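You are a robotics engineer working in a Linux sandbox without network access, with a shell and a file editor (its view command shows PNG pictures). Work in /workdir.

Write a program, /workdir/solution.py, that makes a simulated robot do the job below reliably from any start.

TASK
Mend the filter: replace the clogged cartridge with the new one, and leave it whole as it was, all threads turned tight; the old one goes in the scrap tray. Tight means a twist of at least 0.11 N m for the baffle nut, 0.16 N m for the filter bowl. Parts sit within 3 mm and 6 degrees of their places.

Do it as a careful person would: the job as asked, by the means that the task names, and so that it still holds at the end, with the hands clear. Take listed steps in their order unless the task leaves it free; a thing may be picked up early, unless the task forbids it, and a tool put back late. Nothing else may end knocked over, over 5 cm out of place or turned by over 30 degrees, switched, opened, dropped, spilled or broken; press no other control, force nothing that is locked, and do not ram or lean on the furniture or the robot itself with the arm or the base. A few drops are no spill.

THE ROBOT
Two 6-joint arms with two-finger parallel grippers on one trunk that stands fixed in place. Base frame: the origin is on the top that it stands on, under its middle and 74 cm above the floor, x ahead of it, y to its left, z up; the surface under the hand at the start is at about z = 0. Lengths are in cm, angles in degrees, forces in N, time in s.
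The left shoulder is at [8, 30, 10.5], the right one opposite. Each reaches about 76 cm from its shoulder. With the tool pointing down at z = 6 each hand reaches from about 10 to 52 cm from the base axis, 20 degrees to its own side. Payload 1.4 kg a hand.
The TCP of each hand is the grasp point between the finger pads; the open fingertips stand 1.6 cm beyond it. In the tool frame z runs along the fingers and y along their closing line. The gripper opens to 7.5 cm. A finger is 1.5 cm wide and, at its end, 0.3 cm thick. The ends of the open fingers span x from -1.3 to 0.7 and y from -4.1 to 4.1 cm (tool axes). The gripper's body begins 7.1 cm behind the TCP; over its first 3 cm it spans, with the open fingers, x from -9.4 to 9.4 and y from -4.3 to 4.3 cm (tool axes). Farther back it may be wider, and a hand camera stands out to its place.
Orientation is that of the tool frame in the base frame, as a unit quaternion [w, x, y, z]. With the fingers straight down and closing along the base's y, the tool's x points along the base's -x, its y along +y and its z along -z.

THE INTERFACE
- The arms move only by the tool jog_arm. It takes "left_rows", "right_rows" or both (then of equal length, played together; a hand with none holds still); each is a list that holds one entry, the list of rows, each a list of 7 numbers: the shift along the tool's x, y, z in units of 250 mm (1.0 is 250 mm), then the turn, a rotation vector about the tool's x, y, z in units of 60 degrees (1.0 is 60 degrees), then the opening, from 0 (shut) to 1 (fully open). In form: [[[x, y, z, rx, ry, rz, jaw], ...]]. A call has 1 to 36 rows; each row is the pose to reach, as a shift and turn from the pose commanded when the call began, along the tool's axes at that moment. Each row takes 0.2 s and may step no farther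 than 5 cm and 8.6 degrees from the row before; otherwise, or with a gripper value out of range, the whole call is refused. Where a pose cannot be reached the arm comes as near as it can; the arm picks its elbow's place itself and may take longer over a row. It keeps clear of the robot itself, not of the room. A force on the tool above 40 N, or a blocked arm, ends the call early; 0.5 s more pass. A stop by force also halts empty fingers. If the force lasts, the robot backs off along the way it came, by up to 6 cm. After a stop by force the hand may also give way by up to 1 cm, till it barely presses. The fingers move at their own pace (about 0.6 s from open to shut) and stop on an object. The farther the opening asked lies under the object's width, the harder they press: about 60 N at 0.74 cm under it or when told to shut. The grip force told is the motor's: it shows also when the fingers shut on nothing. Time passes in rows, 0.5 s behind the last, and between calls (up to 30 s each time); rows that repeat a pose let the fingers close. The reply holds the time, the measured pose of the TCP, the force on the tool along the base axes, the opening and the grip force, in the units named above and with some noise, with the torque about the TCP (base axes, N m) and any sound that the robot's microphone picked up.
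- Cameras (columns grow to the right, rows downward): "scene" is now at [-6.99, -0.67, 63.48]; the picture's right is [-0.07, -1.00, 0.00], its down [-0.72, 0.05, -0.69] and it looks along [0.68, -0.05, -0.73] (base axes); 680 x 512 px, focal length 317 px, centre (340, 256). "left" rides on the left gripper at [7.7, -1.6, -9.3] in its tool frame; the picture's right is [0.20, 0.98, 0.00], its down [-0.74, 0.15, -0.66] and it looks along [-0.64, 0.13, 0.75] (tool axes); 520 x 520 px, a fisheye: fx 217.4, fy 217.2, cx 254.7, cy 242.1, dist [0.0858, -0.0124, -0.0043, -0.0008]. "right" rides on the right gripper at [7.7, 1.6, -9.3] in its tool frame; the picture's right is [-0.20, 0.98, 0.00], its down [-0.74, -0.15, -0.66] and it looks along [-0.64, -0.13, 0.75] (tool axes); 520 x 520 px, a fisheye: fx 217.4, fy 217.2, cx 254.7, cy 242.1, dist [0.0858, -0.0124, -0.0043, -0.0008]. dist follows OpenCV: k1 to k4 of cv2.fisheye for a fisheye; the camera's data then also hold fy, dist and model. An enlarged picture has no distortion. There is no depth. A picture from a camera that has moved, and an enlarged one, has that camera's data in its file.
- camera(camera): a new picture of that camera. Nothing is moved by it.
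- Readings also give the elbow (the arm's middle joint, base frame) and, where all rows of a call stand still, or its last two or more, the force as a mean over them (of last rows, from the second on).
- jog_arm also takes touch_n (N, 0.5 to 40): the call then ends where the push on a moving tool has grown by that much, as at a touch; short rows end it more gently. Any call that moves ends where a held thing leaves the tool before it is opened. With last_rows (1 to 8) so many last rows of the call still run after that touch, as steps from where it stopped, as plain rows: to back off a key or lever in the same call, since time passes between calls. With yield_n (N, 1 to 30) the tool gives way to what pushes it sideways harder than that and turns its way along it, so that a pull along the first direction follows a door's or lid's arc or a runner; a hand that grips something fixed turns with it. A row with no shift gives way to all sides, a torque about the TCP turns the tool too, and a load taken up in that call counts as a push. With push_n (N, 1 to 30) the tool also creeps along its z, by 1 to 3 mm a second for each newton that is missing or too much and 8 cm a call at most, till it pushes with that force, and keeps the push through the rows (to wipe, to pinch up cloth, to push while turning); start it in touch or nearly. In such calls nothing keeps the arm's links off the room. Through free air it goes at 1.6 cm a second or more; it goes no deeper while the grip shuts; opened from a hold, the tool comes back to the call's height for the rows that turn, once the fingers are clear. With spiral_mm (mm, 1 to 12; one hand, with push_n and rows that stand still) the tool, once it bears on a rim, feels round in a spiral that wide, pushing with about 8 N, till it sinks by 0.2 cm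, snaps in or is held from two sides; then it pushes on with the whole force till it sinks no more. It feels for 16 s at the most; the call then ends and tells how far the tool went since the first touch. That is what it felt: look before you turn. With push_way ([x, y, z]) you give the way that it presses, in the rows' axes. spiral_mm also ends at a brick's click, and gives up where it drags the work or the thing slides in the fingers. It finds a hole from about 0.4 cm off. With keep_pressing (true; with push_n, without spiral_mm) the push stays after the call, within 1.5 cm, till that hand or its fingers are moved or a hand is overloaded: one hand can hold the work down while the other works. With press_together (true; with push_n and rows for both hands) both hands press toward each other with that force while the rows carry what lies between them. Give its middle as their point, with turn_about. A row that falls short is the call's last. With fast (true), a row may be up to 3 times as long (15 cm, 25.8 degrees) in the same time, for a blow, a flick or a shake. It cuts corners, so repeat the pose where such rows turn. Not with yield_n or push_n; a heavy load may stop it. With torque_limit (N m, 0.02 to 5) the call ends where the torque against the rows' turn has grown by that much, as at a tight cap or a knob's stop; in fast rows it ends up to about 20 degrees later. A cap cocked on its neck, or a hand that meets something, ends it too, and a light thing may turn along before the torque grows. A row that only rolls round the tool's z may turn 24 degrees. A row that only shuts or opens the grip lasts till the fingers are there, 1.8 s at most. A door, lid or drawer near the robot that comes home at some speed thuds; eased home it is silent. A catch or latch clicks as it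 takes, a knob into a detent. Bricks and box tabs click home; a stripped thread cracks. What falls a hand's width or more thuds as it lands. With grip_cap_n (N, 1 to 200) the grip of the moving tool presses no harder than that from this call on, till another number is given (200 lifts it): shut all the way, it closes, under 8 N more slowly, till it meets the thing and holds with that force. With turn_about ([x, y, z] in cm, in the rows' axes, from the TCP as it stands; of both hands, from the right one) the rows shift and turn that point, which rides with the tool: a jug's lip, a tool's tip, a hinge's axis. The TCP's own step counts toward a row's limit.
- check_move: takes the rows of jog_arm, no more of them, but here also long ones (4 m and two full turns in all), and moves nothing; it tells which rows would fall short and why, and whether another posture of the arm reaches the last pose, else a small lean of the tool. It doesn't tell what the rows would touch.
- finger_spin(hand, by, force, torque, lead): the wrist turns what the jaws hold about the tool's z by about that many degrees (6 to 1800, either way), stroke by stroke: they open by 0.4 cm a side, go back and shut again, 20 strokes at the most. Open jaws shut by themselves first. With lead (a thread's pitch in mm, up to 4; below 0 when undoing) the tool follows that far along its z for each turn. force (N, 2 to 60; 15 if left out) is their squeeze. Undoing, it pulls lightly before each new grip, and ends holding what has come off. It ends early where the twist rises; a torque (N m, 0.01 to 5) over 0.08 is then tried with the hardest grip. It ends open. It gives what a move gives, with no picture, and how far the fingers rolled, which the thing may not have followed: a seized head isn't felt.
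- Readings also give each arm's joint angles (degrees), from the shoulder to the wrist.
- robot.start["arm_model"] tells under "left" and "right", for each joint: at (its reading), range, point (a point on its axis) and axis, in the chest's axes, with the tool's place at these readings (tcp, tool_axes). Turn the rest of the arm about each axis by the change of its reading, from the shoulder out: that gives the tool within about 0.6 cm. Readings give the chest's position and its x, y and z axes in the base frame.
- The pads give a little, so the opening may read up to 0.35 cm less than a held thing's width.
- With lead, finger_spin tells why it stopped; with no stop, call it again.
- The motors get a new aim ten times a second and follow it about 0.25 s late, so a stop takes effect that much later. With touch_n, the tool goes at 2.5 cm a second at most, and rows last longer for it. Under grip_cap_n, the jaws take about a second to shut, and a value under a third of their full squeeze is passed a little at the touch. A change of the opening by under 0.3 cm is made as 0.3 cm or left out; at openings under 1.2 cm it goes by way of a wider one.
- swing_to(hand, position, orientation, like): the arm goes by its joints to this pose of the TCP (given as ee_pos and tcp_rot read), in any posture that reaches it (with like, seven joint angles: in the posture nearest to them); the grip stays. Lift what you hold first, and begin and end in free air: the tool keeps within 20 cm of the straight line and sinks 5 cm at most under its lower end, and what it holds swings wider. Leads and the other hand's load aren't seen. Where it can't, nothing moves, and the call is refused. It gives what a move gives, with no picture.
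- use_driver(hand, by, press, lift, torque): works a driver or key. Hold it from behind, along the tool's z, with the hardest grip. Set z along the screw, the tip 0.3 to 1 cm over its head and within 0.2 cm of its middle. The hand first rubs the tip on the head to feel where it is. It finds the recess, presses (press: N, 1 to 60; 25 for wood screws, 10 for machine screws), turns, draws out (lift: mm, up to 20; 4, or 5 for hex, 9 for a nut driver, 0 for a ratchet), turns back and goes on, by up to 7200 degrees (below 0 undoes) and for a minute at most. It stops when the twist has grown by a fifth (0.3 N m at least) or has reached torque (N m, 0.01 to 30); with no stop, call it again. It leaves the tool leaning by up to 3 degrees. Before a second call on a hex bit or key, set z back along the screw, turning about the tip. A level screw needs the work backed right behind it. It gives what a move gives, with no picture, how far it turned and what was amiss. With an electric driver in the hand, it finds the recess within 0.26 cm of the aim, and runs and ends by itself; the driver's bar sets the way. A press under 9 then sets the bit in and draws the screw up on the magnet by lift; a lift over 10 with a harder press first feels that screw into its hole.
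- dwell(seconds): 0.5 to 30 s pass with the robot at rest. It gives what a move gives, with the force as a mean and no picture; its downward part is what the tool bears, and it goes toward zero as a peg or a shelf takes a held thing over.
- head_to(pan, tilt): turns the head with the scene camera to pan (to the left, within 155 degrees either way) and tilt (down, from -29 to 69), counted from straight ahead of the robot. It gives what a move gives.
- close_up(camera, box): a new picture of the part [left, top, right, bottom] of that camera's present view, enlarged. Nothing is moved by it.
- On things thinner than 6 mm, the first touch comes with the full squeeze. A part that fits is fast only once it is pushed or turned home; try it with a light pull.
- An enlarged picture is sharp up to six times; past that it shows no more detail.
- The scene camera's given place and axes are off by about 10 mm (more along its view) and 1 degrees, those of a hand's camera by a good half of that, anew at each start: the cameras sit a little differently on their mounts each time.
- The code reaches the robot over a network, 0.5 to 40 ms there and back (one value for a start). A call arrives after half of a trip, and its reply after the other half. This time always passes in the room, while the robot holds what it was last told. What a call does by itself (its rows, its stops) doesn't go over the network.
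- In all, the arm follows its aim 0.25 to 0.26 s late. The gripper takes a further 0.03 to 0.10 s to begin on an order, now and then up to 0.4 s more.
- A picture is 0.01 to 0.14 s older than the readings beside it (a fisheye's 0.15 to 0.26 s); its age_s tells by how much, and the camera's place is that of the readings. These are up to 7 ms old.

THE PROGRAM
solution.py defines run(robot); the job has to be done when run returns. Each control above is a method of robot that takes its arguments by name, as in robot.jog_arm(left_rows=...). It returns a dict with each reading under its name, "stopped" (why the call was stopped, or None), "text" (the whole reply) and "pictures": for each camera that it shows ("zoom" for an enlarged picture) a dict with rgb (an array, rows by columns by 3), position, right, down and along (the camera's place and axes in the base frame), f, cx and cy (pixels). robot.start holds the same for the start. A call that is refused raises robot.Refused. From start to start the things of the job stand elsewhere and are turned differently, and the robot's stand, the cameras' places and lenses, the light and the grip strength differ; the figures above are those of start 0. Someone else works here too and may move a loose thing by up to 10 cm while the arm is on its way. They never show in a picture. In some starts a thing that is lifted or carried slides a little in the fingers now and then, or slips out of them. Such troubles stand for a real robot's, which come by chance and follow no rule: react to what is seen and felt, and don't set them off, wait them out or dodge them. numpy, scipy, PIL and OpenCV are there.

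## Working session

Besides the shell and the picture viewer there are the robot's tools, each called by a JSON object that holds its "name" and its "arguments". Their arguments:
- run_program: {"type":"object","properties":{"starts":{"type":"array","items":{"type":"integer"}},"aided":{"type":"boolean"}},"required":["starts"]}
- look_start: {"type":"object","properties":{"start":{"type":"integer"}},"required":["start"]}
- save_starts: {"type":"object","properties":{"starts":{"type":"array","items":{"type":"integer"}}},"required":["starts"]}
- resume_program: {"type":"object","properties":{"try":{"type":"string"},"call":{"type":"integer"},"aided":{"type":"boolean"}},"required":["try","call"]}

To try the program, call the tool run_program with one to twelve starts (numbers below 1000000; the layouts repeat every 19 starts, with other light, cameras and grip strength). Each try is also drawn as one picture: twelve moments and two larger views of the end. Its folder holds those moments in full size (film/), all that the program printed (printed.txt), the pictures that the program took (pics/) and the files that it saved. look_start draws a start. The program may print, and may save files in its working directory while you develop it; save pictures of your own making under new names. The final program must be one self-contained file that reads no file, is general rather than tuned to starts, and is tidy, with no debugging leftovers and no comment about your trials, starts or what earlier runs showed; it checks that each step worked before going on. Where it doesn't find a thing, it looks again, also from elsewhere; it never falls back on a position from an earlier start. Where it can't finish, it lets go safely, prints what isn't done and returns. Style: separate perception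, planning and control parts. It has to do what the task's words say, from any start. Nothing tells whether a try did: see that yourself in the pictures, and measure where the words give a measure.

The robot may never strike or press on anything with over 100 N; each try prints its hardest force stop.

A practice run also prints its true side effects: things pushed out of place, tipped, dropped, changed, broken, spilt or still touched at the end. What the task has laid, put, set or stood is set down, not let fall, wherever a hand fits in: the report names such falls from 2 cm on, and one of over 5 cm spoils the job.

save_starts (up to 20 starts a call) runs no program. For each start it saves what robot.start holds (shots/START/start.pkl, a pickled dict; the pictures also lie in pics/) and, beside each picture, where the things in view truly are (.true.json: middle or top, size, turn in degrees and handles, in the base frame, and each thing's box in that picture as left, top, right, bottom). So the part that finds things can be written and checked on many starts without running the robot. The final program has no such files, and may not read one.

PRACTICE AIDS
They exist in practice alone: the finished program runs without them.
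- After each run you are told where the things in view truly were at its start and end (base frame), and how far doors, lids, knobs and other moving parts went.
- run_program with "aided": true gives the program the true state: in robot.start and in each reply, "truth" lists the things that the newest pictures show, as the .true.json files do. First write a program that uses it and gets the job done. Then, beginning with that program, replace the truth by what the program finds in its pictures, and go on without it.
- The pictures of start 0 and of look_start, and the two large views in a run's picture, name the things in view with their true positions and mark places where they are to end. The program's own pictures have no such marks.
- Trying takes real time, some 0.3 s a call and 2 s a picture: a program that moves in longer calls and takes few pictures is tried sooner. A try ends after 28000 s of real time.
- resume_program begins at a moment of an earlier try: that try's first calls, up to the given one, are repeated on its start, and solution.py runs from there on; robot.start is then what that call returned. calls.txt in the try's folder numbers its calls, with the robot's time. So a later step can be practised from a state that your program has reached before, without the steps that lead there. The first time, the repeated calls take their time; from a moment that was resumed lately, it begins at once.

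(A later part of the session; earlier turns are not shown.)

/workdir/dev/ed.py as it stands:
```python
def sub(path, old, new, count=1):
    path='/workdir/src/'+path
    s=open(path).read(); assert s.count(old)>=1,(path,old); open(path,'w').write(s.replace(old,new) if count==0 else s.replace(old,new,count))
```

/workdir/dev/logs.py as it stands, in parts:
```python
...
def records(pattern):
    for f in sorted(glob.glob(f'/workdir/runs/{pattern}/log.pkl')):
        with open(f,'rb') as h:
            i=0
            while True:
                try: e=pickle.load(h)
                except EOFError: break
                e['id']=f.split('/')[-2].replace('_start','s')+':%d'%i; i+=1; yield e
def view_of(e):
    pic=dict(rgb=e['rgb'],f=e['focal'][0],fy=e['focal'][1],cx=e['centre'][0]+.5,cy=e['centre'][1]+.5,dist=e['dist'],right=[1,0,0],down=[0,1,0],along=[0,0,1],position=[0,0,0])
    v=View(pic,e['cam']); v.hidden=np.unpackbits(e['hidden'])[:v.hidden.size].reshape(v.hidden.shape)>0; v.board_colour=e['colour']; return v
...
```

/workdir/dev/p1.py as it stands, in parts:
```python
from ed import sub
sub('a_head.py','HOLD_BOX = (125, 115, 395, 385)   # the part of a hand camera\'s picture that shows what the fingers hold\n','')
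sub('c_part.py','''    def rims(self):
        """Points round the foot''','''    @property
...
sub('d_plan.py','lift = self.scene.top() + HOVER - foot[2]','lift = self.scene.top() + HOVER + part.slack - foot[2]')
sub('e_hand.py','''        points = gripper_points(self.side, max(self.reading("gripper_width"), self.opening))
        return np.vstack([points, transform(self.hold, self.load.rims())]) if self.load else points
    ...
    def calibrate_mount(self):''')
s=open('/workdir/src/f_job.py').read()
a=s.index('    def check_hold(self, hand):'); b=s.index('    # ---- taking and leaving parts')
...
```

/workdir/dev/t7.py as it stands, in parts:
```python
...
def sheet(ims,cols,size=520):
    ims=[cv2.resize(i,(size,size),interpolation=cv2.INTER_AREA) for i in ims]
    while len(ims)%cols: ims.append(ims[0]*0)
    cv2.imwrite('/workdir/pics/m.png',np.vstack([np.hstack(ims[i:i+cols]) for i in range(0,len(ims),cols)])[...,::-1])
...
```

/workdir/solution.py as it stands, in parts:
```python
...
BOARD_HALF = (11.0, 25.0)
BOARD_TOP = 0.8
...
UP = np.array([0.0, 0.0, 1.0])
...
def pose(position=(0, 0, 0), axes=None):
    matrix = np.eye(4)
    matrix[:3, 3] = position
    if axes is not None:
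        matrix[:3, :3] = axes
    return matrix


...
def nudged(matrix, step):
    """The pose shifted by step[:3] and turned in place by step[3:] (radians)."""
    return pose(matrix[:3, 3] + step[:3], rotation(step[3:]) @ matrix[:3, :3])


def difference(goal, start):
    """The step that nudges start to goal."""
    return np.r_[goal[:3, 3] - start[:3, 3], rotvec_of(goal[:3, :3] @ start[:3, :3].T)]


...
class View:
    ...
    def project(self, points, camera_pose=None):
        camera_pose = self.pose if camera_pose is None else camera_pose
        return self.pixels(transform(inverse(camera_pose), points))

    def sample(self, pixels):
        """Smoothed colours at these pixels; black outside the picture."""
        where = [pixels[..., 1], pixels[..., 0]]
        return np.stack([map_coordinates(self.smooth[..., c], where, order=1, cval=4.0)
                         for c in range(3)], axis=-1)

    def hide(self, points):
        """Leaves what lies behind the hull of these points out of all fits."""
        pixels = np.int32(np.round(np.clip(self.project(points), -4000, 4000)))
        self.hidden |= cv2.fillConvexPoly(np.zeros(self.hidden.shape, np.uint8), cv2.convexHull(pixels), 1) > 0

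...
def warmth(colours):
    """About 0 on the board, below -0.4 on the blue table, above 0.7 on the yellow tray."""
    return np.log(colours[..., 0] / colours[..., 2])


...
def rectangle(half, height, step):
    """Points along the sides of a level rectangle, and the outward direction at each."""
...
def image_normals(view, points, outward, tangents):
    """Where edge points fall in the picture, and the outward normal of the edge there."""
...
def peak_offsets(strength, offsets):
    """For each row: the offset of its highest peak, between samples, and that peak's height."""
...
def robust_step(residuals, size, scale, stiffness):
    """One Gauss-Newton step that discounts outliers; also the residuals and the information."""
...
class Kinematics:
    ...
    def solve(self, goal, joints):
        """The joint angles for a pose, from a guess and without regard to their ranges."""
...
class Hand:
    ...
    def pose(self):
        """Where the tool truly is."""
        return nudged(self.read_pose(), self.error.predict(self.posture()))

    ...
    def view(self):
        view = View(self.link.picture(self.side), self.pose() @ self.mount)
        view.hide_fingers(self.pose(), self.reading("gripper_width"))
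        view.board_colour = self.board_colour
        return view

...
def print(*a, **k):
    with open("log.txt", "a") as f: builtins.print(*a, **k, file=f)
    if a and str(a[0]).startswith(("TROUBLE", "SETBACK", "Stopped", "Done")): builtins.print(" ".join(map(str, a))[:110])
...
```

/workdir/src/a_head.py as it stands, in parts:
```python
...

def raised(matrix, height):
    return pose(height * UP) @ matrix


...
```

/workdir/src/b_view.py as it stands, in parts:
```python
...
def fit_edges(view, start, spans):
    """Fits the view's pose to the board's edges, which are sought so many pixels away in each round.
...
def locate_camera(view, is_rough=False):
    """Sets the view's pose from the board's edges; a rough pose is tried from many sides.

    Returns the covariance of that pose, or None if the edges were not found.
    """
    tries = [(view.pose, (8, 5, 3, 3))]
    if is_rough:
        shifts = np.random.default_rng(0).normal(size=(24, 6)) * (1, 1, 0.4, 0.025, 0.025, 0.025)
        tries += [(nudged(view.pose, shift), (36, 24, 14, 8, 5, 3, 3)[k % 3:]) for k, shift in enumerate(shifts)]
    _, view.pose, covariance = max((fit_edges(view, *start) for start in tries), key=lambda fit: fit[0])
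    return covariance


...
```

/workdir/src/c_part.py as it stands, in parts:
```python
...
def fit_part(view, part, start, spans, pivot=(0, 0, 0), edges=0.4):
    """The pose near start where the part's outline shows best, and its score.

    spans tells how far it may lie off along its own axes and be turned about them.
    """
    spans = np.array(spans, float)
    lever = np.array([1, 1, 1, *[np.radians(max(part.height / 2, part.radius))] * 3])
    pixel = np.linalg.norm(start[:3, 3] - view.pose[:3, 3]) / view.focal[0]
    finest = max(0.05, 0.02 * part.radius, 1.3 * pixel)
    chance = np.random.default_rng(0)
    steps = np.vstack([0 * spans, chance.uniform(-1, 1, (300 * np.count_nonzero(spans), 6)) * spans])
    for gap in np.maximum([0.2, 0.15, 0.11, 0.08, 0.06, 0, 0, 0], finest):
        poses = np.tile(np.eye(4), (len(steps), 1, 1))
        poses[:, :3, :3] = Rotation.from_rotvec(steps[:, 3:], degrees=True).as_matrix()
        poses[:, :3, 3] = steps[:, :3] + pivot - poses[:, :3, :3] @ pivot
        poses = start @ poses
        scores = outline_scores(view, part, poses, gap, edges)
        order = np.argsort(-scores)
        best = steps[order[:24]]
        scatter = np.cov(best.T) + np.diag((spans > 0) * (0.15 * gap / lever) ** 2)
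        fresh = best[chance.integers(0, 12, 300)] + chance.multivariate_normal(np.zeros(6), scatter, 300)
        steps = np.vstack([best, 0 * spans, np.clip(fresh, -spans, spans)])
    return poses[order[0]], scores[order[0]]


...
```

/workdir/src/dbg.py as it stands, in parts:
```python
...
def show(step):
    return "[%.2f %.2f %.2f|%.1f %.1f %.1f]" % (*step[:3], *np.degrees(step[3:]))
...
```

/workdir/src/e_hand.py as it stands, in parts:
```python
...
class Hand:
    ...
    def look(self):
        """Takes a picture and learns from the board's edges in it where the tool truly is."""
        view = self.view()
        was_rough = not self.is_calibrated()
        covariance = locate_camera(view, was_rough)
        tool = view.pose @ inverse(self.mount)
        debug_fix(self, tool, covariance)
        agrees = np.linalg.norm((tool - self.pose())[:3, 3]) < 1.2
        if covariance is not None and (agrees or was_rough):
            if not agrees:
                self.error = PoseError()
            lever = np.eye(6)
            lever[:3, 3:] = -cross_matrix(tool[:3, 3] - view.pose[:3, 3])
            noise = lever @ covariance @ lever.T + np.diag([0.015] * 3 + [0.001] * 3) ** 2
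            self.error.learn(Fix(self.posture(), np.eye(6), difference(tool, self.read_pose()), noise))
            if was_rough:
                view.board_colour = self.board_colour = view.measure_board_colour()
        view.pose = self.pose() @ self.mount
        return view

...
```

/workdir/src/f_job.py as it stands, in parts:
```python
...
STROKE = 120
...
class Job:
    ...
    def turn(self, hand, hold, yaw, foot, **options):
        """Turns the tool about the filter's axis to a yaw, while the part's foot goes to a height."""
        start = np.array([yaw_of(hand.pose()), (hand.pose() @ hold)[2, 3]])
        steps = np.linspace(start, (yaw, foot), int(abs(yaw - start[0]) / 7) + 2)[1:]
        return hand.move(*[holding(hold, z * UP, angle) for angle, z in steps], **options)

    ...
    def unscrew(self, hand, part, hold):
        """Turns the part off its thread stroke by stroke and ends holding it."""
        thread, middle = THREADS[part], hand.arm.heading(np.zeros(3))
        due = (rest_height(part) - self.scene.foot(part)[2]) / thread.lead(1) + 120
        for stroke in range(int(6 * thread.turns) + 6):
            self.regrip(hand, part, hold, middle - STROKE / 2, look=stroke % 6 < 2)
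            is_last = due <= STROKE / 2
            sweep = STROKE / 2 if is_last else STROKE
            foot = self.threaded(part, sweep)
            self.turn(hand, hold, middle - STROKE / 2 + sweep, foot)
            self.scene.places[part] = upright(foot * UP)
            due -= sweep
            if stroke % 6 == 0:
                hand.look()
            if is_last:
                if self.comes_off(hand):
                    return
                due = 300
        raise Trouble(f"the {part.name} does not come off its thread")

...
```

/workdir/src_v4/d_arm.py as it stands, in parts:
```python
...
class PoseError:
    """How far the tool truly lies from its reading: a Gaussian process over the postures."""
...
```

View /workdir/pics/m.png

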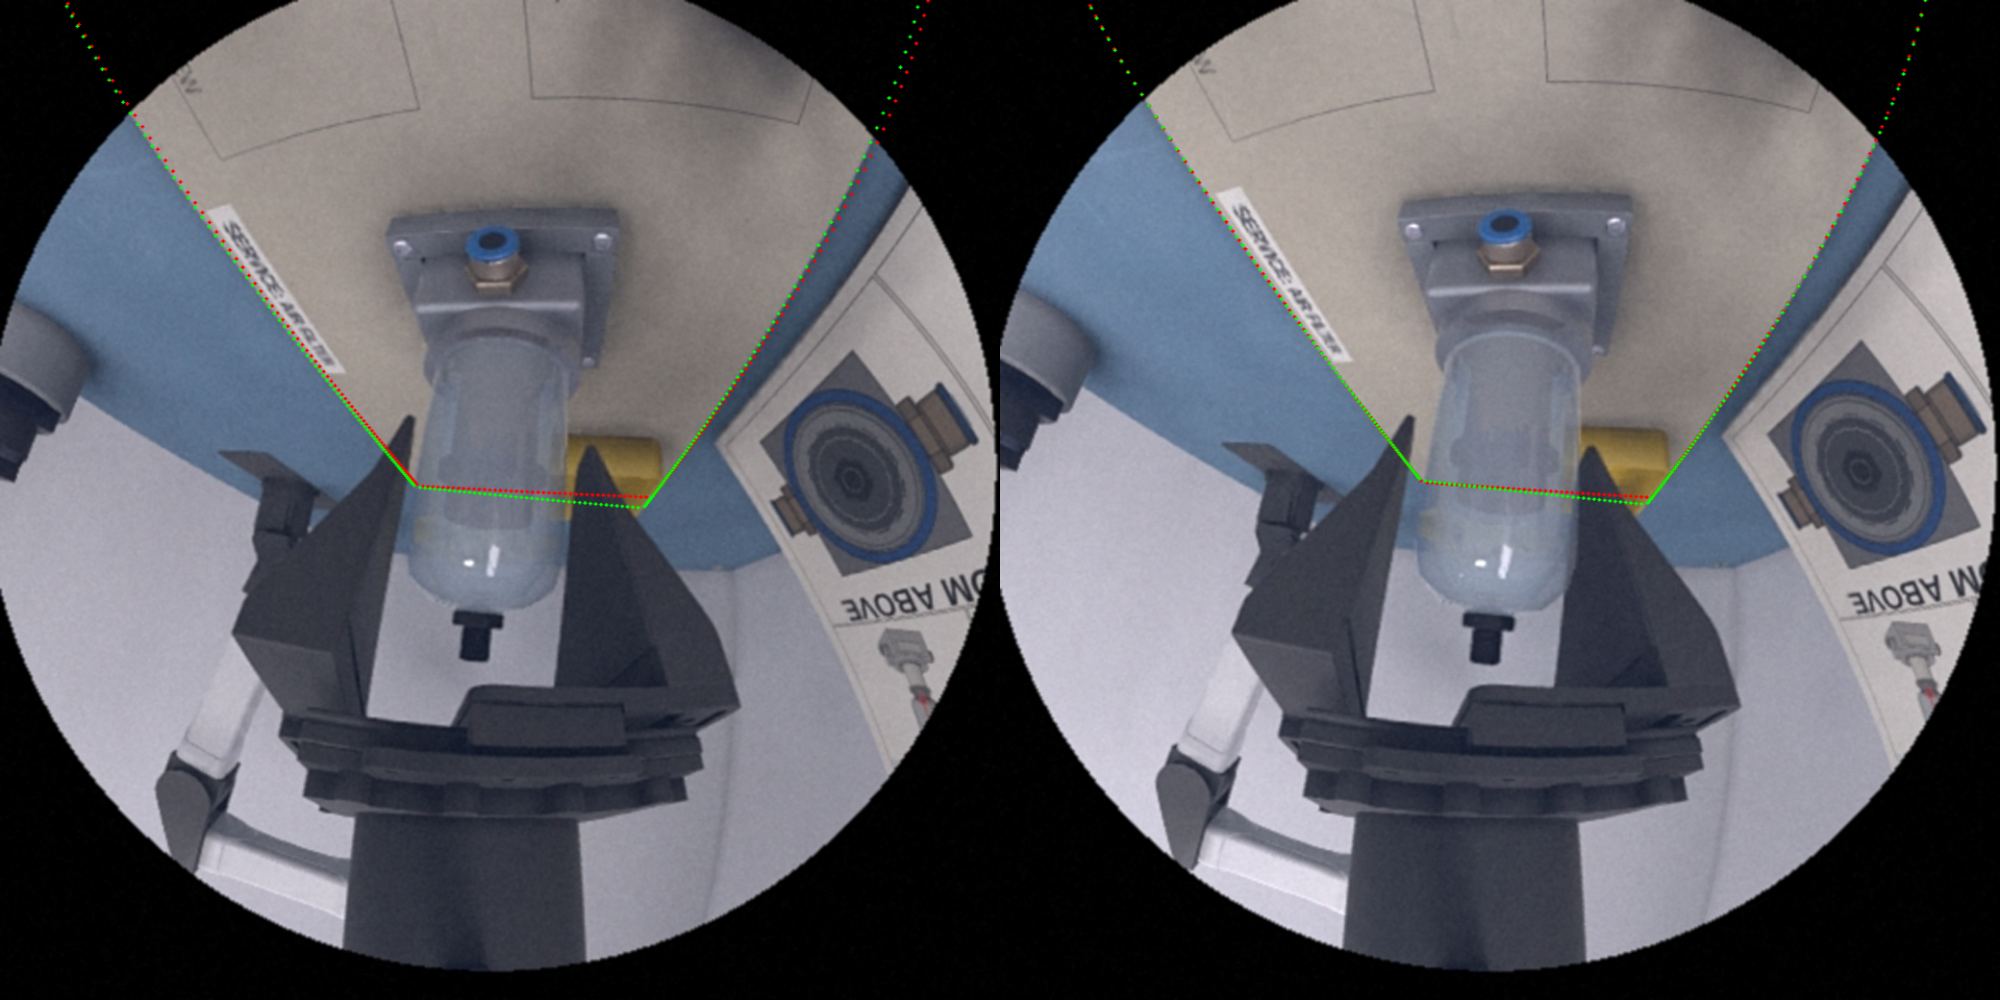

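```bash
cd /workdir/dev; cat > t53.py <<'E'
from logs import *
import solution as S
def sides_of(outward): return (2*np.abs(outward[:,1])+(outward.sum(axis=1)>0)).astype(int)
def fit2(view, start, spans, hide=True, least=10, cap=None, sig=0.5):
    view.pose = start
    points, outward = rectangle(BOARD_HALF, BOARD_TOP, 0.5)
    tangents = np.cross(UP, outward); side=sides_of(outward)
    for span in spans:
        pixels, normals = image_normals(view, points, outward, tangents)
        offsets = np.arange(-span - 4, span + 4.1, 0.5)
        colours = view.sample(pixels[:, None] + offsets[:, None] * normals[:, None])
        tint, lit = warmth(colours), colours.max(axis=-1) > 22
        inner, outer = tint[:, :-12], tint[:, 12:]
        is_rim = ((inner > -0.25) & (inner < 0.5) & (outer < inner - 0.22) & lit[:, :-12] & lit[:, 12:])
        fall = (colours[:, 5:-7, 0] - colours[:, 7:-5, 0]) * is_rim
        found, height = peak_offsets(fall, offsets[6:-6])
        targets = pixels + found[:, None] * normals
        seen = height > 4
        if hide: seen &= map_coordinates(view.hidden, targets.T[::-1], order=0, cval=1) == 0
        if least:
            # length in pixels of each point's share of the edge
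            run=np.convolve(seen,np.ones(least),'same')>=0.7*least
            seen&=run
        if seen.sum() < 40: return 0, start, None, None
        targets = targets[seen]
        def misses(step):
            moved = view.project(points[seen], nudged(view.pose, step))
            return ((moved - targets) * normals[seen]).sum(axis=1)
        for scale in (span / 2, span / 4, span / 8):
            step, miss, information = robust_step(misses, 6, scale, [1] * 3 + [100] * 3)
            view.pose = nudged(view.pose, step)
    agreeing = (np.abs(miss) < 0.5).sum()
    if agreeing < max(40, 0.6 * seen.sum()): return 0, start, None, None
    return agreeing, view.pose, sig ** 2 * np.linalg.inv(information), np.bincount(side[seen],minlength=4)
if __name__=='__main__':
    prior=np.diag([.15]*3+[np.radians(.4)]*3)**2
    col=np.array([(2.6*np.cos(a),2.6*np.sin(a),z) for a in np.linspace(0,6.28,12) for z in (0.8,12.5)])
    R={}
    for e in records(sys.argv[1]):
        if e['name'] not in('confirm','hold') or e['dist'] is None or 's63' in e['id'] or 's64' in e['id']: continue
        v=view_of(e); P0=v.pose.copy(); H=v.hidden.copy(); v.hide(col); H2=v.hidden.copy()
        for name,h,kw in (('old',H,dict(hide=False,least=0)),('hide',H,dict(least=0)),('hide2',H2,dict(least=0)),('run',H,dict(hide=False,least=7)),('hide+run',H,dict(least=7)),('hide2+run',H2,dict(least=7))):
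            v.hidden=h
            n,P,c,cnt=fit2(v,P0,(8,5,3,3),**kw)
            if c is None: R.setdefault(name,[]).append((np.nan,np.nan,np.nan,e['id'],cnt)); continue
            d=difference(P,P0); R.setdefault(name,[]).append((np.sqrt(d@np.linalg.solve(c+prior,d)),np.linalg.norm(d[:3]),np.sqrt(np.trace(c[:3,:3])),e['id'],cnt))
    for k,r in R.items():
        a=np.array([x[:3] for x in r]); print(k,len(a),'fail',np.isnan(a[:,0]).sum(),'maha',np.nanpercentile(a[:,0],[50,90,97,99,100]),'dist',np.nanpercentile(a[:,1],[50,90,97,99,100]),'sd',np.nanpercentile(a[:,2],[50,90]))
    for x in sorted([x for x in R['hide2+run'] if x[0]==x[0]],key=lambda x:-x[0])[:10]: print(np.round(x[:3],2),*x[3:])
E
time python3 t53.py '035*'
```

```text
old 799 fail 1 maha [ 0.36  0.85  2.4   6.51 14.83] dist [0.07 0.22 1.06 1.93 4.19] sd [0.23 0.5 ]
hide 799 fail 2 maha [ 0.36  0.79  1.17  3.8  14.59] dist [0.07 0.2  0.4  1.25 4.17] sd [0.23 0.51]
hide2 799 fail 1 maha [ 0.31  0.76  1.08  2.42 14.59] dist [0.06 0.19 0.35 0.65 4.23] sd [0.25 0.68]
run 799 fail 2 maha [0.34 0.8  1.09 1.49 8.32] dist [0.07 0.23 0.34 0.47 1.3 ] sd [0.25 0.68]
hide+run 799 fail 3 maha [0.33 0.78 1.1  1.49 8.33] dist [0.07 0.22 0.3  0.47 1.3 ] sd [0.26 0.68]
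hide2+run 799 fail 5 maha [0.3  0.73 1.   1.52 8.14] dist [0.06 0.21 0.28 0.43 1.31] sd [0.29 0.68]
[8.14 1.31 0.32] 035s54:5 [53 43 21  0]
[5.68 1.   0.39] 035s23:2 [51 52  0 14]
[4.82 0.78 0.4 ] 035s61:2 [47 48  0 13]
[2.11 0.49 0.2 ] 035s60:13 [48 26 23 37]
[1.85 0.54 0.27] 035s23:65 [52 17 10 18]
[1.8  0.69 0.37] 035s59:42 [30 18 15  0]
[1.77 0.61 0.34] 035s62:43 [24 16 23  0]
[1.56 0.43 0.25] 035s23:45 [53 17  9 18]
[1.52 0.1  0.68] 035s67:19 [45 52  0  0]
[1.49 0.17 0.68] 035s60:26 [ 0 47  0 36]
real	1m17.092s
user	1m15.363s
sys	0m1.292s
```

```bash
cd /workdir/dev; cat > t54.py <<'E'
from t53 import *
ims=[]
want=sys.argv[1:]
for w in want:
  for e in records(w.split(':')[0].replace('s','_start')):
    if e['id']==w:
        v=view_of(e); P0=v.pose.copy(); n,P,c,cnt=fit2(v,P0,(8,5,3,3),hide=True,least=7)
        print(e['id'],e['t'],show(difference(v.pose,P0)),None if c is None else np.sqrt(np.diag(c))[:3],cnt)
        S=2; img=cv2.resize(np.clip(v.rgb*1.3,0,255).astype(np.uint8),None,fx=S,fy=S,interpolation=cv2.INTER_CUBIC)
        pts,_=rectangle(BOARD_HALF,BOARD_TOP,0.5)
        for P,col in ((P0,(255,0,0)),(v.pose,(0,255,0))):
            for p in v.project(pts,P): cv2.circle(img,tuple(np.int32(np.round(((p+.5)*S-.5)*16)).tolist()),20,col,-1,cv2.LINE_AA,4)
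        ims.append(img)
sheet(ims,2,900)
E
python3 t54.py 035s54:5 035s23:2
```

```text
035s54:5 48.5 [0.55 1.14 -0.32|-0.3 -2.1 0.2] [0.13 0.26 0.11] [53 51 21  0]
035s23:2 28.9 [0.42 -1.00 -0.04|0.3 -0.6 -0.8] [0.18 0.26 0.08] [50 52  0 18]
```

View /workdir/pics/m.png

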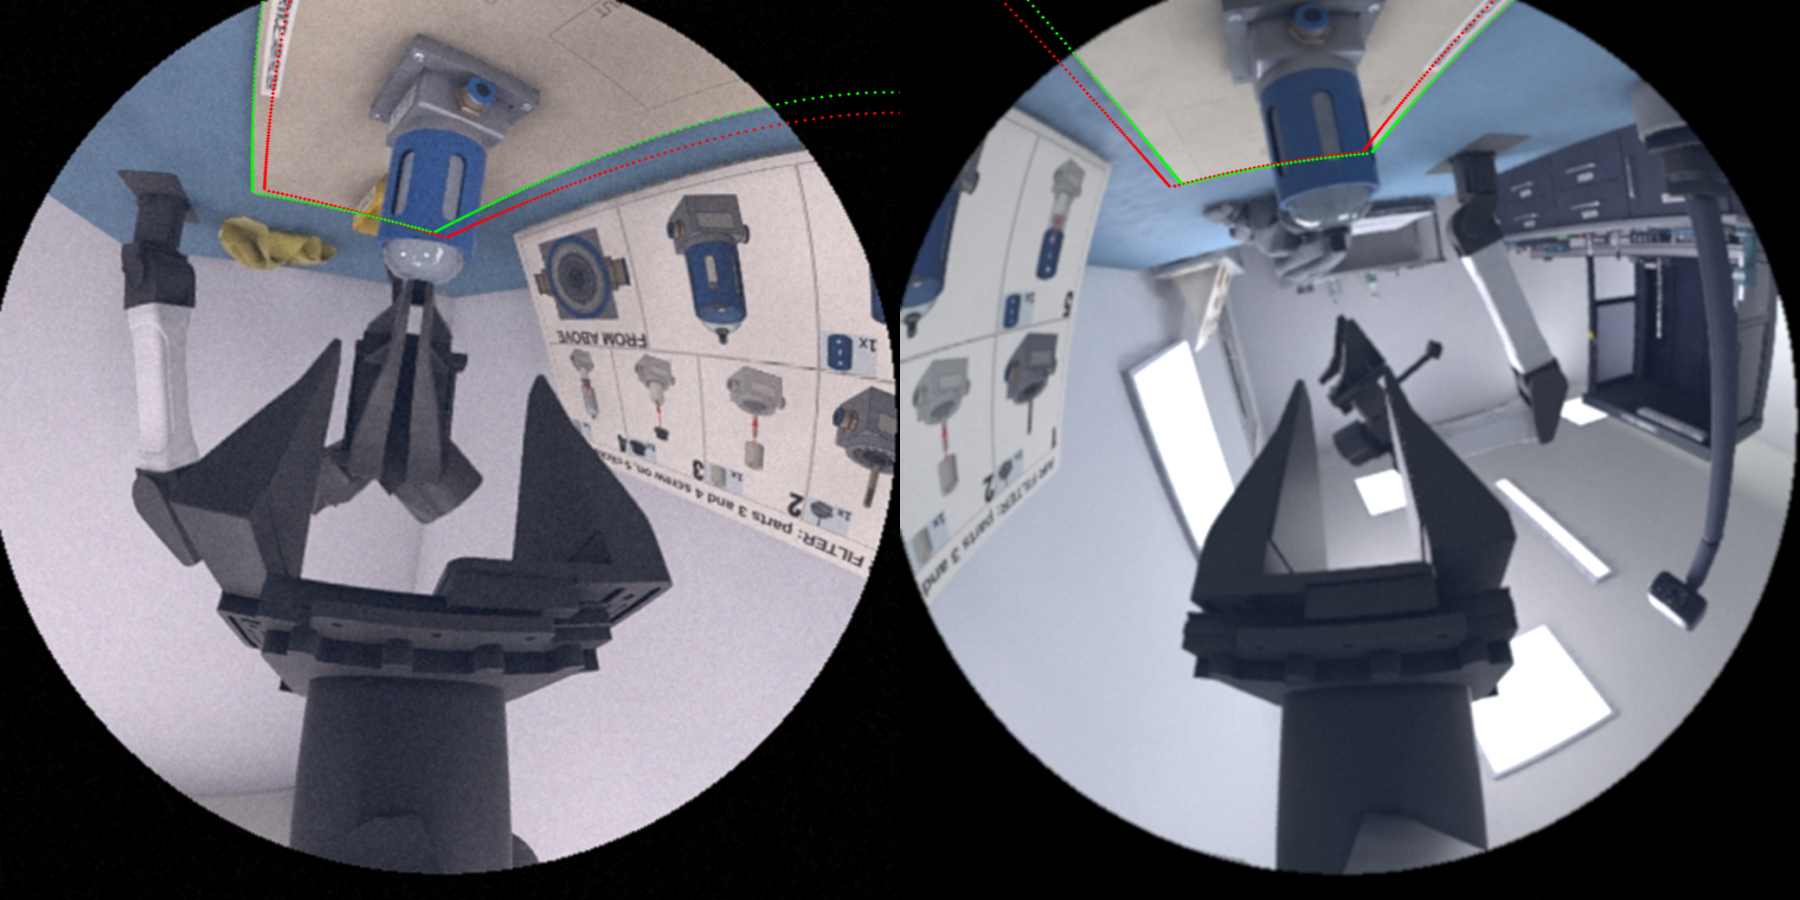

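```bash
cd /workdir/dev; cp -r ../src ../src_v5; cat ed.py; python3 - <<'E'
from ed import sub
sub('b_view.py','''        seen = height > 4
        if seen.sum() < 40:''','''        seen = (height > 4) & (np.convolve(height > 4, np.ones(7), "same") >= 5)    # lone points are seldom the board's
        if seen.sum() < 40:''')
sub('b_view.py','''    tries = [(view.pose, (8, 5, 3, 3))]
''','''    tries = [(view.pose, (8, 5, 3, 3)), (view.pose, (16, 10, 6, 4, 3, 3))]
''')
sub('e_hand.py','''[:3, 3]) < 1.2
''','''[:3, 3]) < 2.2
''')
sub('f_job.py','''            self.turn(hand, hold, middle - STROKE / 2 + sweep, foot)
''','''            limit = {"torque_limit": 0.15} if due <= STROKE else {}     # past the thread's end it must turn freely
            is_last |= bool(self.turn(hand, hold, middle - STROKE / 2 + sweep, foot, **limit)["stopped"])
''')
E
./build.sh; cat > t55.py <<'E'
from logs import *
prior=np.diag([.15]*3+[np.radians(.4)]*3)**2
R=[]
for e in records(sys.argv[1]):
    if e['name'] not in('confirm','hold') or e['dist'] is None or 's63' in e['id'] or 's64' in e['id']: continue
    v=view_of(e); P0=v.pose.copy(); c=locate_camera(v)
    if c is None: R.append((np.nan,np.nan,np.nan,e['id'])); continue
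    d=difference(v.pose,P0); R.append((np.sqrt(d@np.linalg.solve(c+prior,d)),np.linalg.norm(d[:3]),np.sqrt(np.trace(c[:3,:3])),e['id']))
a=np.array([x[:3] for x in R]); print(len(a),'fail',np.isnan(a[:,0]).sum(),'maha',np.nanpercentile(a[:,0],[50,90,97,99,100]),'dist',np.nanpercentile(a[:,1],[50,90,97,99,100]),'sd',np.nanpercentile(a[:,2],[50,90]))
for x in sorted([x for x in R if x[0]==x[0]],key=lambda x:-x[0])[:12]: print(np.round(x[:3],2),*x[3:])
E
(python3 t55.py '03[45]*' > /tmp/a.txt &  python3 t55.py '03[23]*' > /tmp/b.txt; wait; cat /tmp/a.txt /tmp/b.txt)
```

```text
def sub(path, old, new, count=1):
    path='/workdir/src/'+path
    s=open(path).read(); assert s.count(old)>=1,(path,old); open(path,'w').write(s.replace(old,new) if count==0 else s.replace(old,new,count))
1445 fail 8 maha [ 0.34  0.85  1.21  2.12 32.72] dist [0.07 0.24 0.38 0.59 9.47] sd [0.26 0.68]
[32.72  9.47  0.42] 035s60:58
[18.52  3.67  0.48] 034s54:18
[14.08  5.83  0.51] 034s55:4
[12.33  6.25  0.51] 035s67:53
[12.11  4.52  0.45] 034s57:7
[8.32 1.3  0.31] 035s54:5
[8.09 1.35 0.31] 034s54:5
[5.92 1.09 0.33] 035s23:2
[5.12 0.88 0.32] 035s61:2
[2.92 1.07 0.37] 034s53:3
[2.41 0.39 0.45] 034s52:41
[2.3  0.3  0.68] 034s57:4
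807 fail 5 maha [ 0.36  0.95  1.74  8.48 38.85] dist [ 0.08  0.29  0.49  1.67 10.77] sd [0.29 0.68]
[38.85  8.61  0.36] 033s39:2
[24.38 10.77  0.44] 032s25:7
[21.    8.35  0.4 ] 033s41:2
[16.93  8.04  0.47] 033s38:13
[9.56 3.59 0.36] 032s19:39
[9.53 3.62 0.38] 033s49:9
[9.49 3.44 0.39] 032s19:7
[8.77 1.43 0.39] 032s36:3
[8.48 1.07 0.3 ] 032s36:2
[7.72 1.14 0.3 ] 032s31:2
[6.08 1.07 0.32] 032s23:2
[4.4  0.7  0.44] 032s25:2
```

```bash
cd /workdir; grep -H "SETBACK" runs/0[23]*/log.txt | grep -v "^runs/033" | cut -c1-140; ls runs | sed 's/_.*//' | uniq -c | tail -14
```

```text
runs/032_start23/log.txt:SETBACK the bowl guard slipped out of the fingers t93
runs/032_start23/log.txt:SETBACK lost bowl guard t93
runs/032_start25/log.txt:SETBACK the bowl guard does not come out of its catch t70
runs/035_start39/log.txt:SETBACK the baffle nut has slid to the fingertips t697
runs/035_start59/log.txt:SETBACK the bowl guard slipped out of the fingers t1126
runs/035_start59/log.txt:SETBACK lost bowl guard t1126
runs/035_start62/log.txt:SETBACK the filter bowl slipped out of the fingers t954
runs/035_start62/log.txt:SETBACK lost filter bowl t954
runs/035_start63/log.txt:SETBACK the bowl guard does not come out of its catch t42
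runs/035_start63/log.txt:SETBACK the bowl guard does not come out of its catch t56
runs/035_start63/log.txt:SETBACK the bowl guard does not come out of its catch t70
runs/035_start63/log.txt:SETBACK the bowl guard does not come out of its catch t83
runs/035_start64/log.txt:SETBACK the bowl guard does not come out of its catch t46
runs/035_start64/log.txt:SETBACK the bowl guard does not come out of its catch t60
runs/035_start64/log.txt:SETBACK the bowl guard does not come out of its catch t75
runs/035_start64/log.txt:SETBACK the bowl guard does not come out of its catch t90
runs/035_start67/log.txt:SETBACK the filter bowl slipped out of the fingers t260
      1 022
      1 023
      8 024
      1 025
      8 026
      1 027
      1 028
      1 029
      1 030
     12 031
     12 032
     12 033
     12 034
     12 035
```

```bash
cd /workdir/dev; python3 - <<'E'
from ed import sub
sub('b_view.py','''    tries = [(view.pose, (8, 5, 3, 3)), (view.pose, (16, 10, 6, 4, 3, 3))]
    if is_rough:
        shifts = np.random.default_rng(0).normal(size=(24, 6)) * (1, 1, 0.4, 0.025, 0.025, 0.025)
        tries += [(nudged(view.pose, shift), (36, 24, 14, 8, 5, 3, 3)[k % 3:]) for k, shift in enumerate(shifts)]
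    _, view.pose, covariance = max((fit_edges(view, *start) for start in tries), key=lambda fit: fit[0])
    return covariance
''','''    guess = view.pose
    tries = [(guess, (8, 5, 3, 3)), (guess, (16, 10, 6, 4, 3, 3))]
    if is_rough:
        shifts = np.random.default_rng(0).normal(size=(24, 6)) * (1, 1, 0.4, 0.025, 0.025, 0.025)
        tries += [(nudged(guess, shift), (36, 24, 14, 8, 5, 3, 3)[k % 3:]) for k, shift in enumerate(shifts)]
    fits = [fit_edges(view, *start) for start in tries]
    fits = [fit for fit in fits if is_rough or distance_between(fit[1], guess) < 2.2]
    _, view.pose, covariance = max(fits, key=lambda fit: fit[0], default=(0, guess, None))
    return covariance
''')
sub('a_head.py','''def raised(''','''def distance_between(one, other):
    return np.linalg.norm(one[:3, 3] - other[:3, 3])


def raised(''')
sub('e_hand.py','''        agrees = np.linalg.norm((tool - self.pose())[:3, 3]) < 2.2
        if covariance is not None and (agrees or was_rough):
            if not agrees:
                self.error = PoseError()
''','''        if covariance is not None:
            if was_rough and distance_between(tool, self.pose()) > 1.2:
                self.error = PoseError()
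''')
sub('c_part.py','''np.linalg.norm(start[:3, 3] - view.pose[:3, 3]) / view.focal[0]''','''distance_between(start, view.pose) / view.focal[0]''')
E
./build.sh; (python3 t55.py '03[45]*' > /tmp/a.txt &  python3 t55.py '03[23]*' > /tmp/b.txt; wait; cat /tmp/a.txt /tmp/b.txt)
```

```text
1445 fail 10 maha [0.34 0.83 1.18 1.61 8.32] dist [0.07 0.24 0.36 0.49 1.35] sd [0.26 0.68]
[8.32 1.3  0.31] 035s54:5
[8.09 1.35 0.31] 034s54:5
[5.92 1.09 0.33] 035s23:2
[5.12 0.88 0.32] 035s61:2
[2.92 1.07 0.37] 034s53:3
[2.41 0.39 0.45] 034s52:41
[2.3  0.3  0.68] 034s57:4
[2.21 0.42 0.39] 034s23:18
[2.15 0.26 0.51] 035s67:52
[2.13 0.68 0.31] 035s62:43
[2.12 0.63 0.28] 034s53:54
[2.1  0.47 0.19] 035s60:13
807 fail 10 maha [0.36 0.93 1.39 2.69 8.77] dist [0.08 0.28 0.45 0.72 1.69] sd [0.29 0.68]
[8.77 1.43 0.39] 032s36:3
[8.48 1.07 0.3 ] 032s36:2
[7.72 1.14 0.3 ] 032s31:2
[6.08 1.07 0.32] 032s23:2
[4.4  0.7  0.44] 032s25:2
[3.86 1.69 0.44] 032s25:15
[3.74 0.54 0.38] 033s38:2
[3.71 1.67 0.5 ] 032s19:41
[2.65 0.15 0.68] 033s44:2
[2.64 0.27 0.68] 033s40:2
[2.47 0.17 0.68] 033s47:24
[2.41 0.29 0.12] 033s48:2
```

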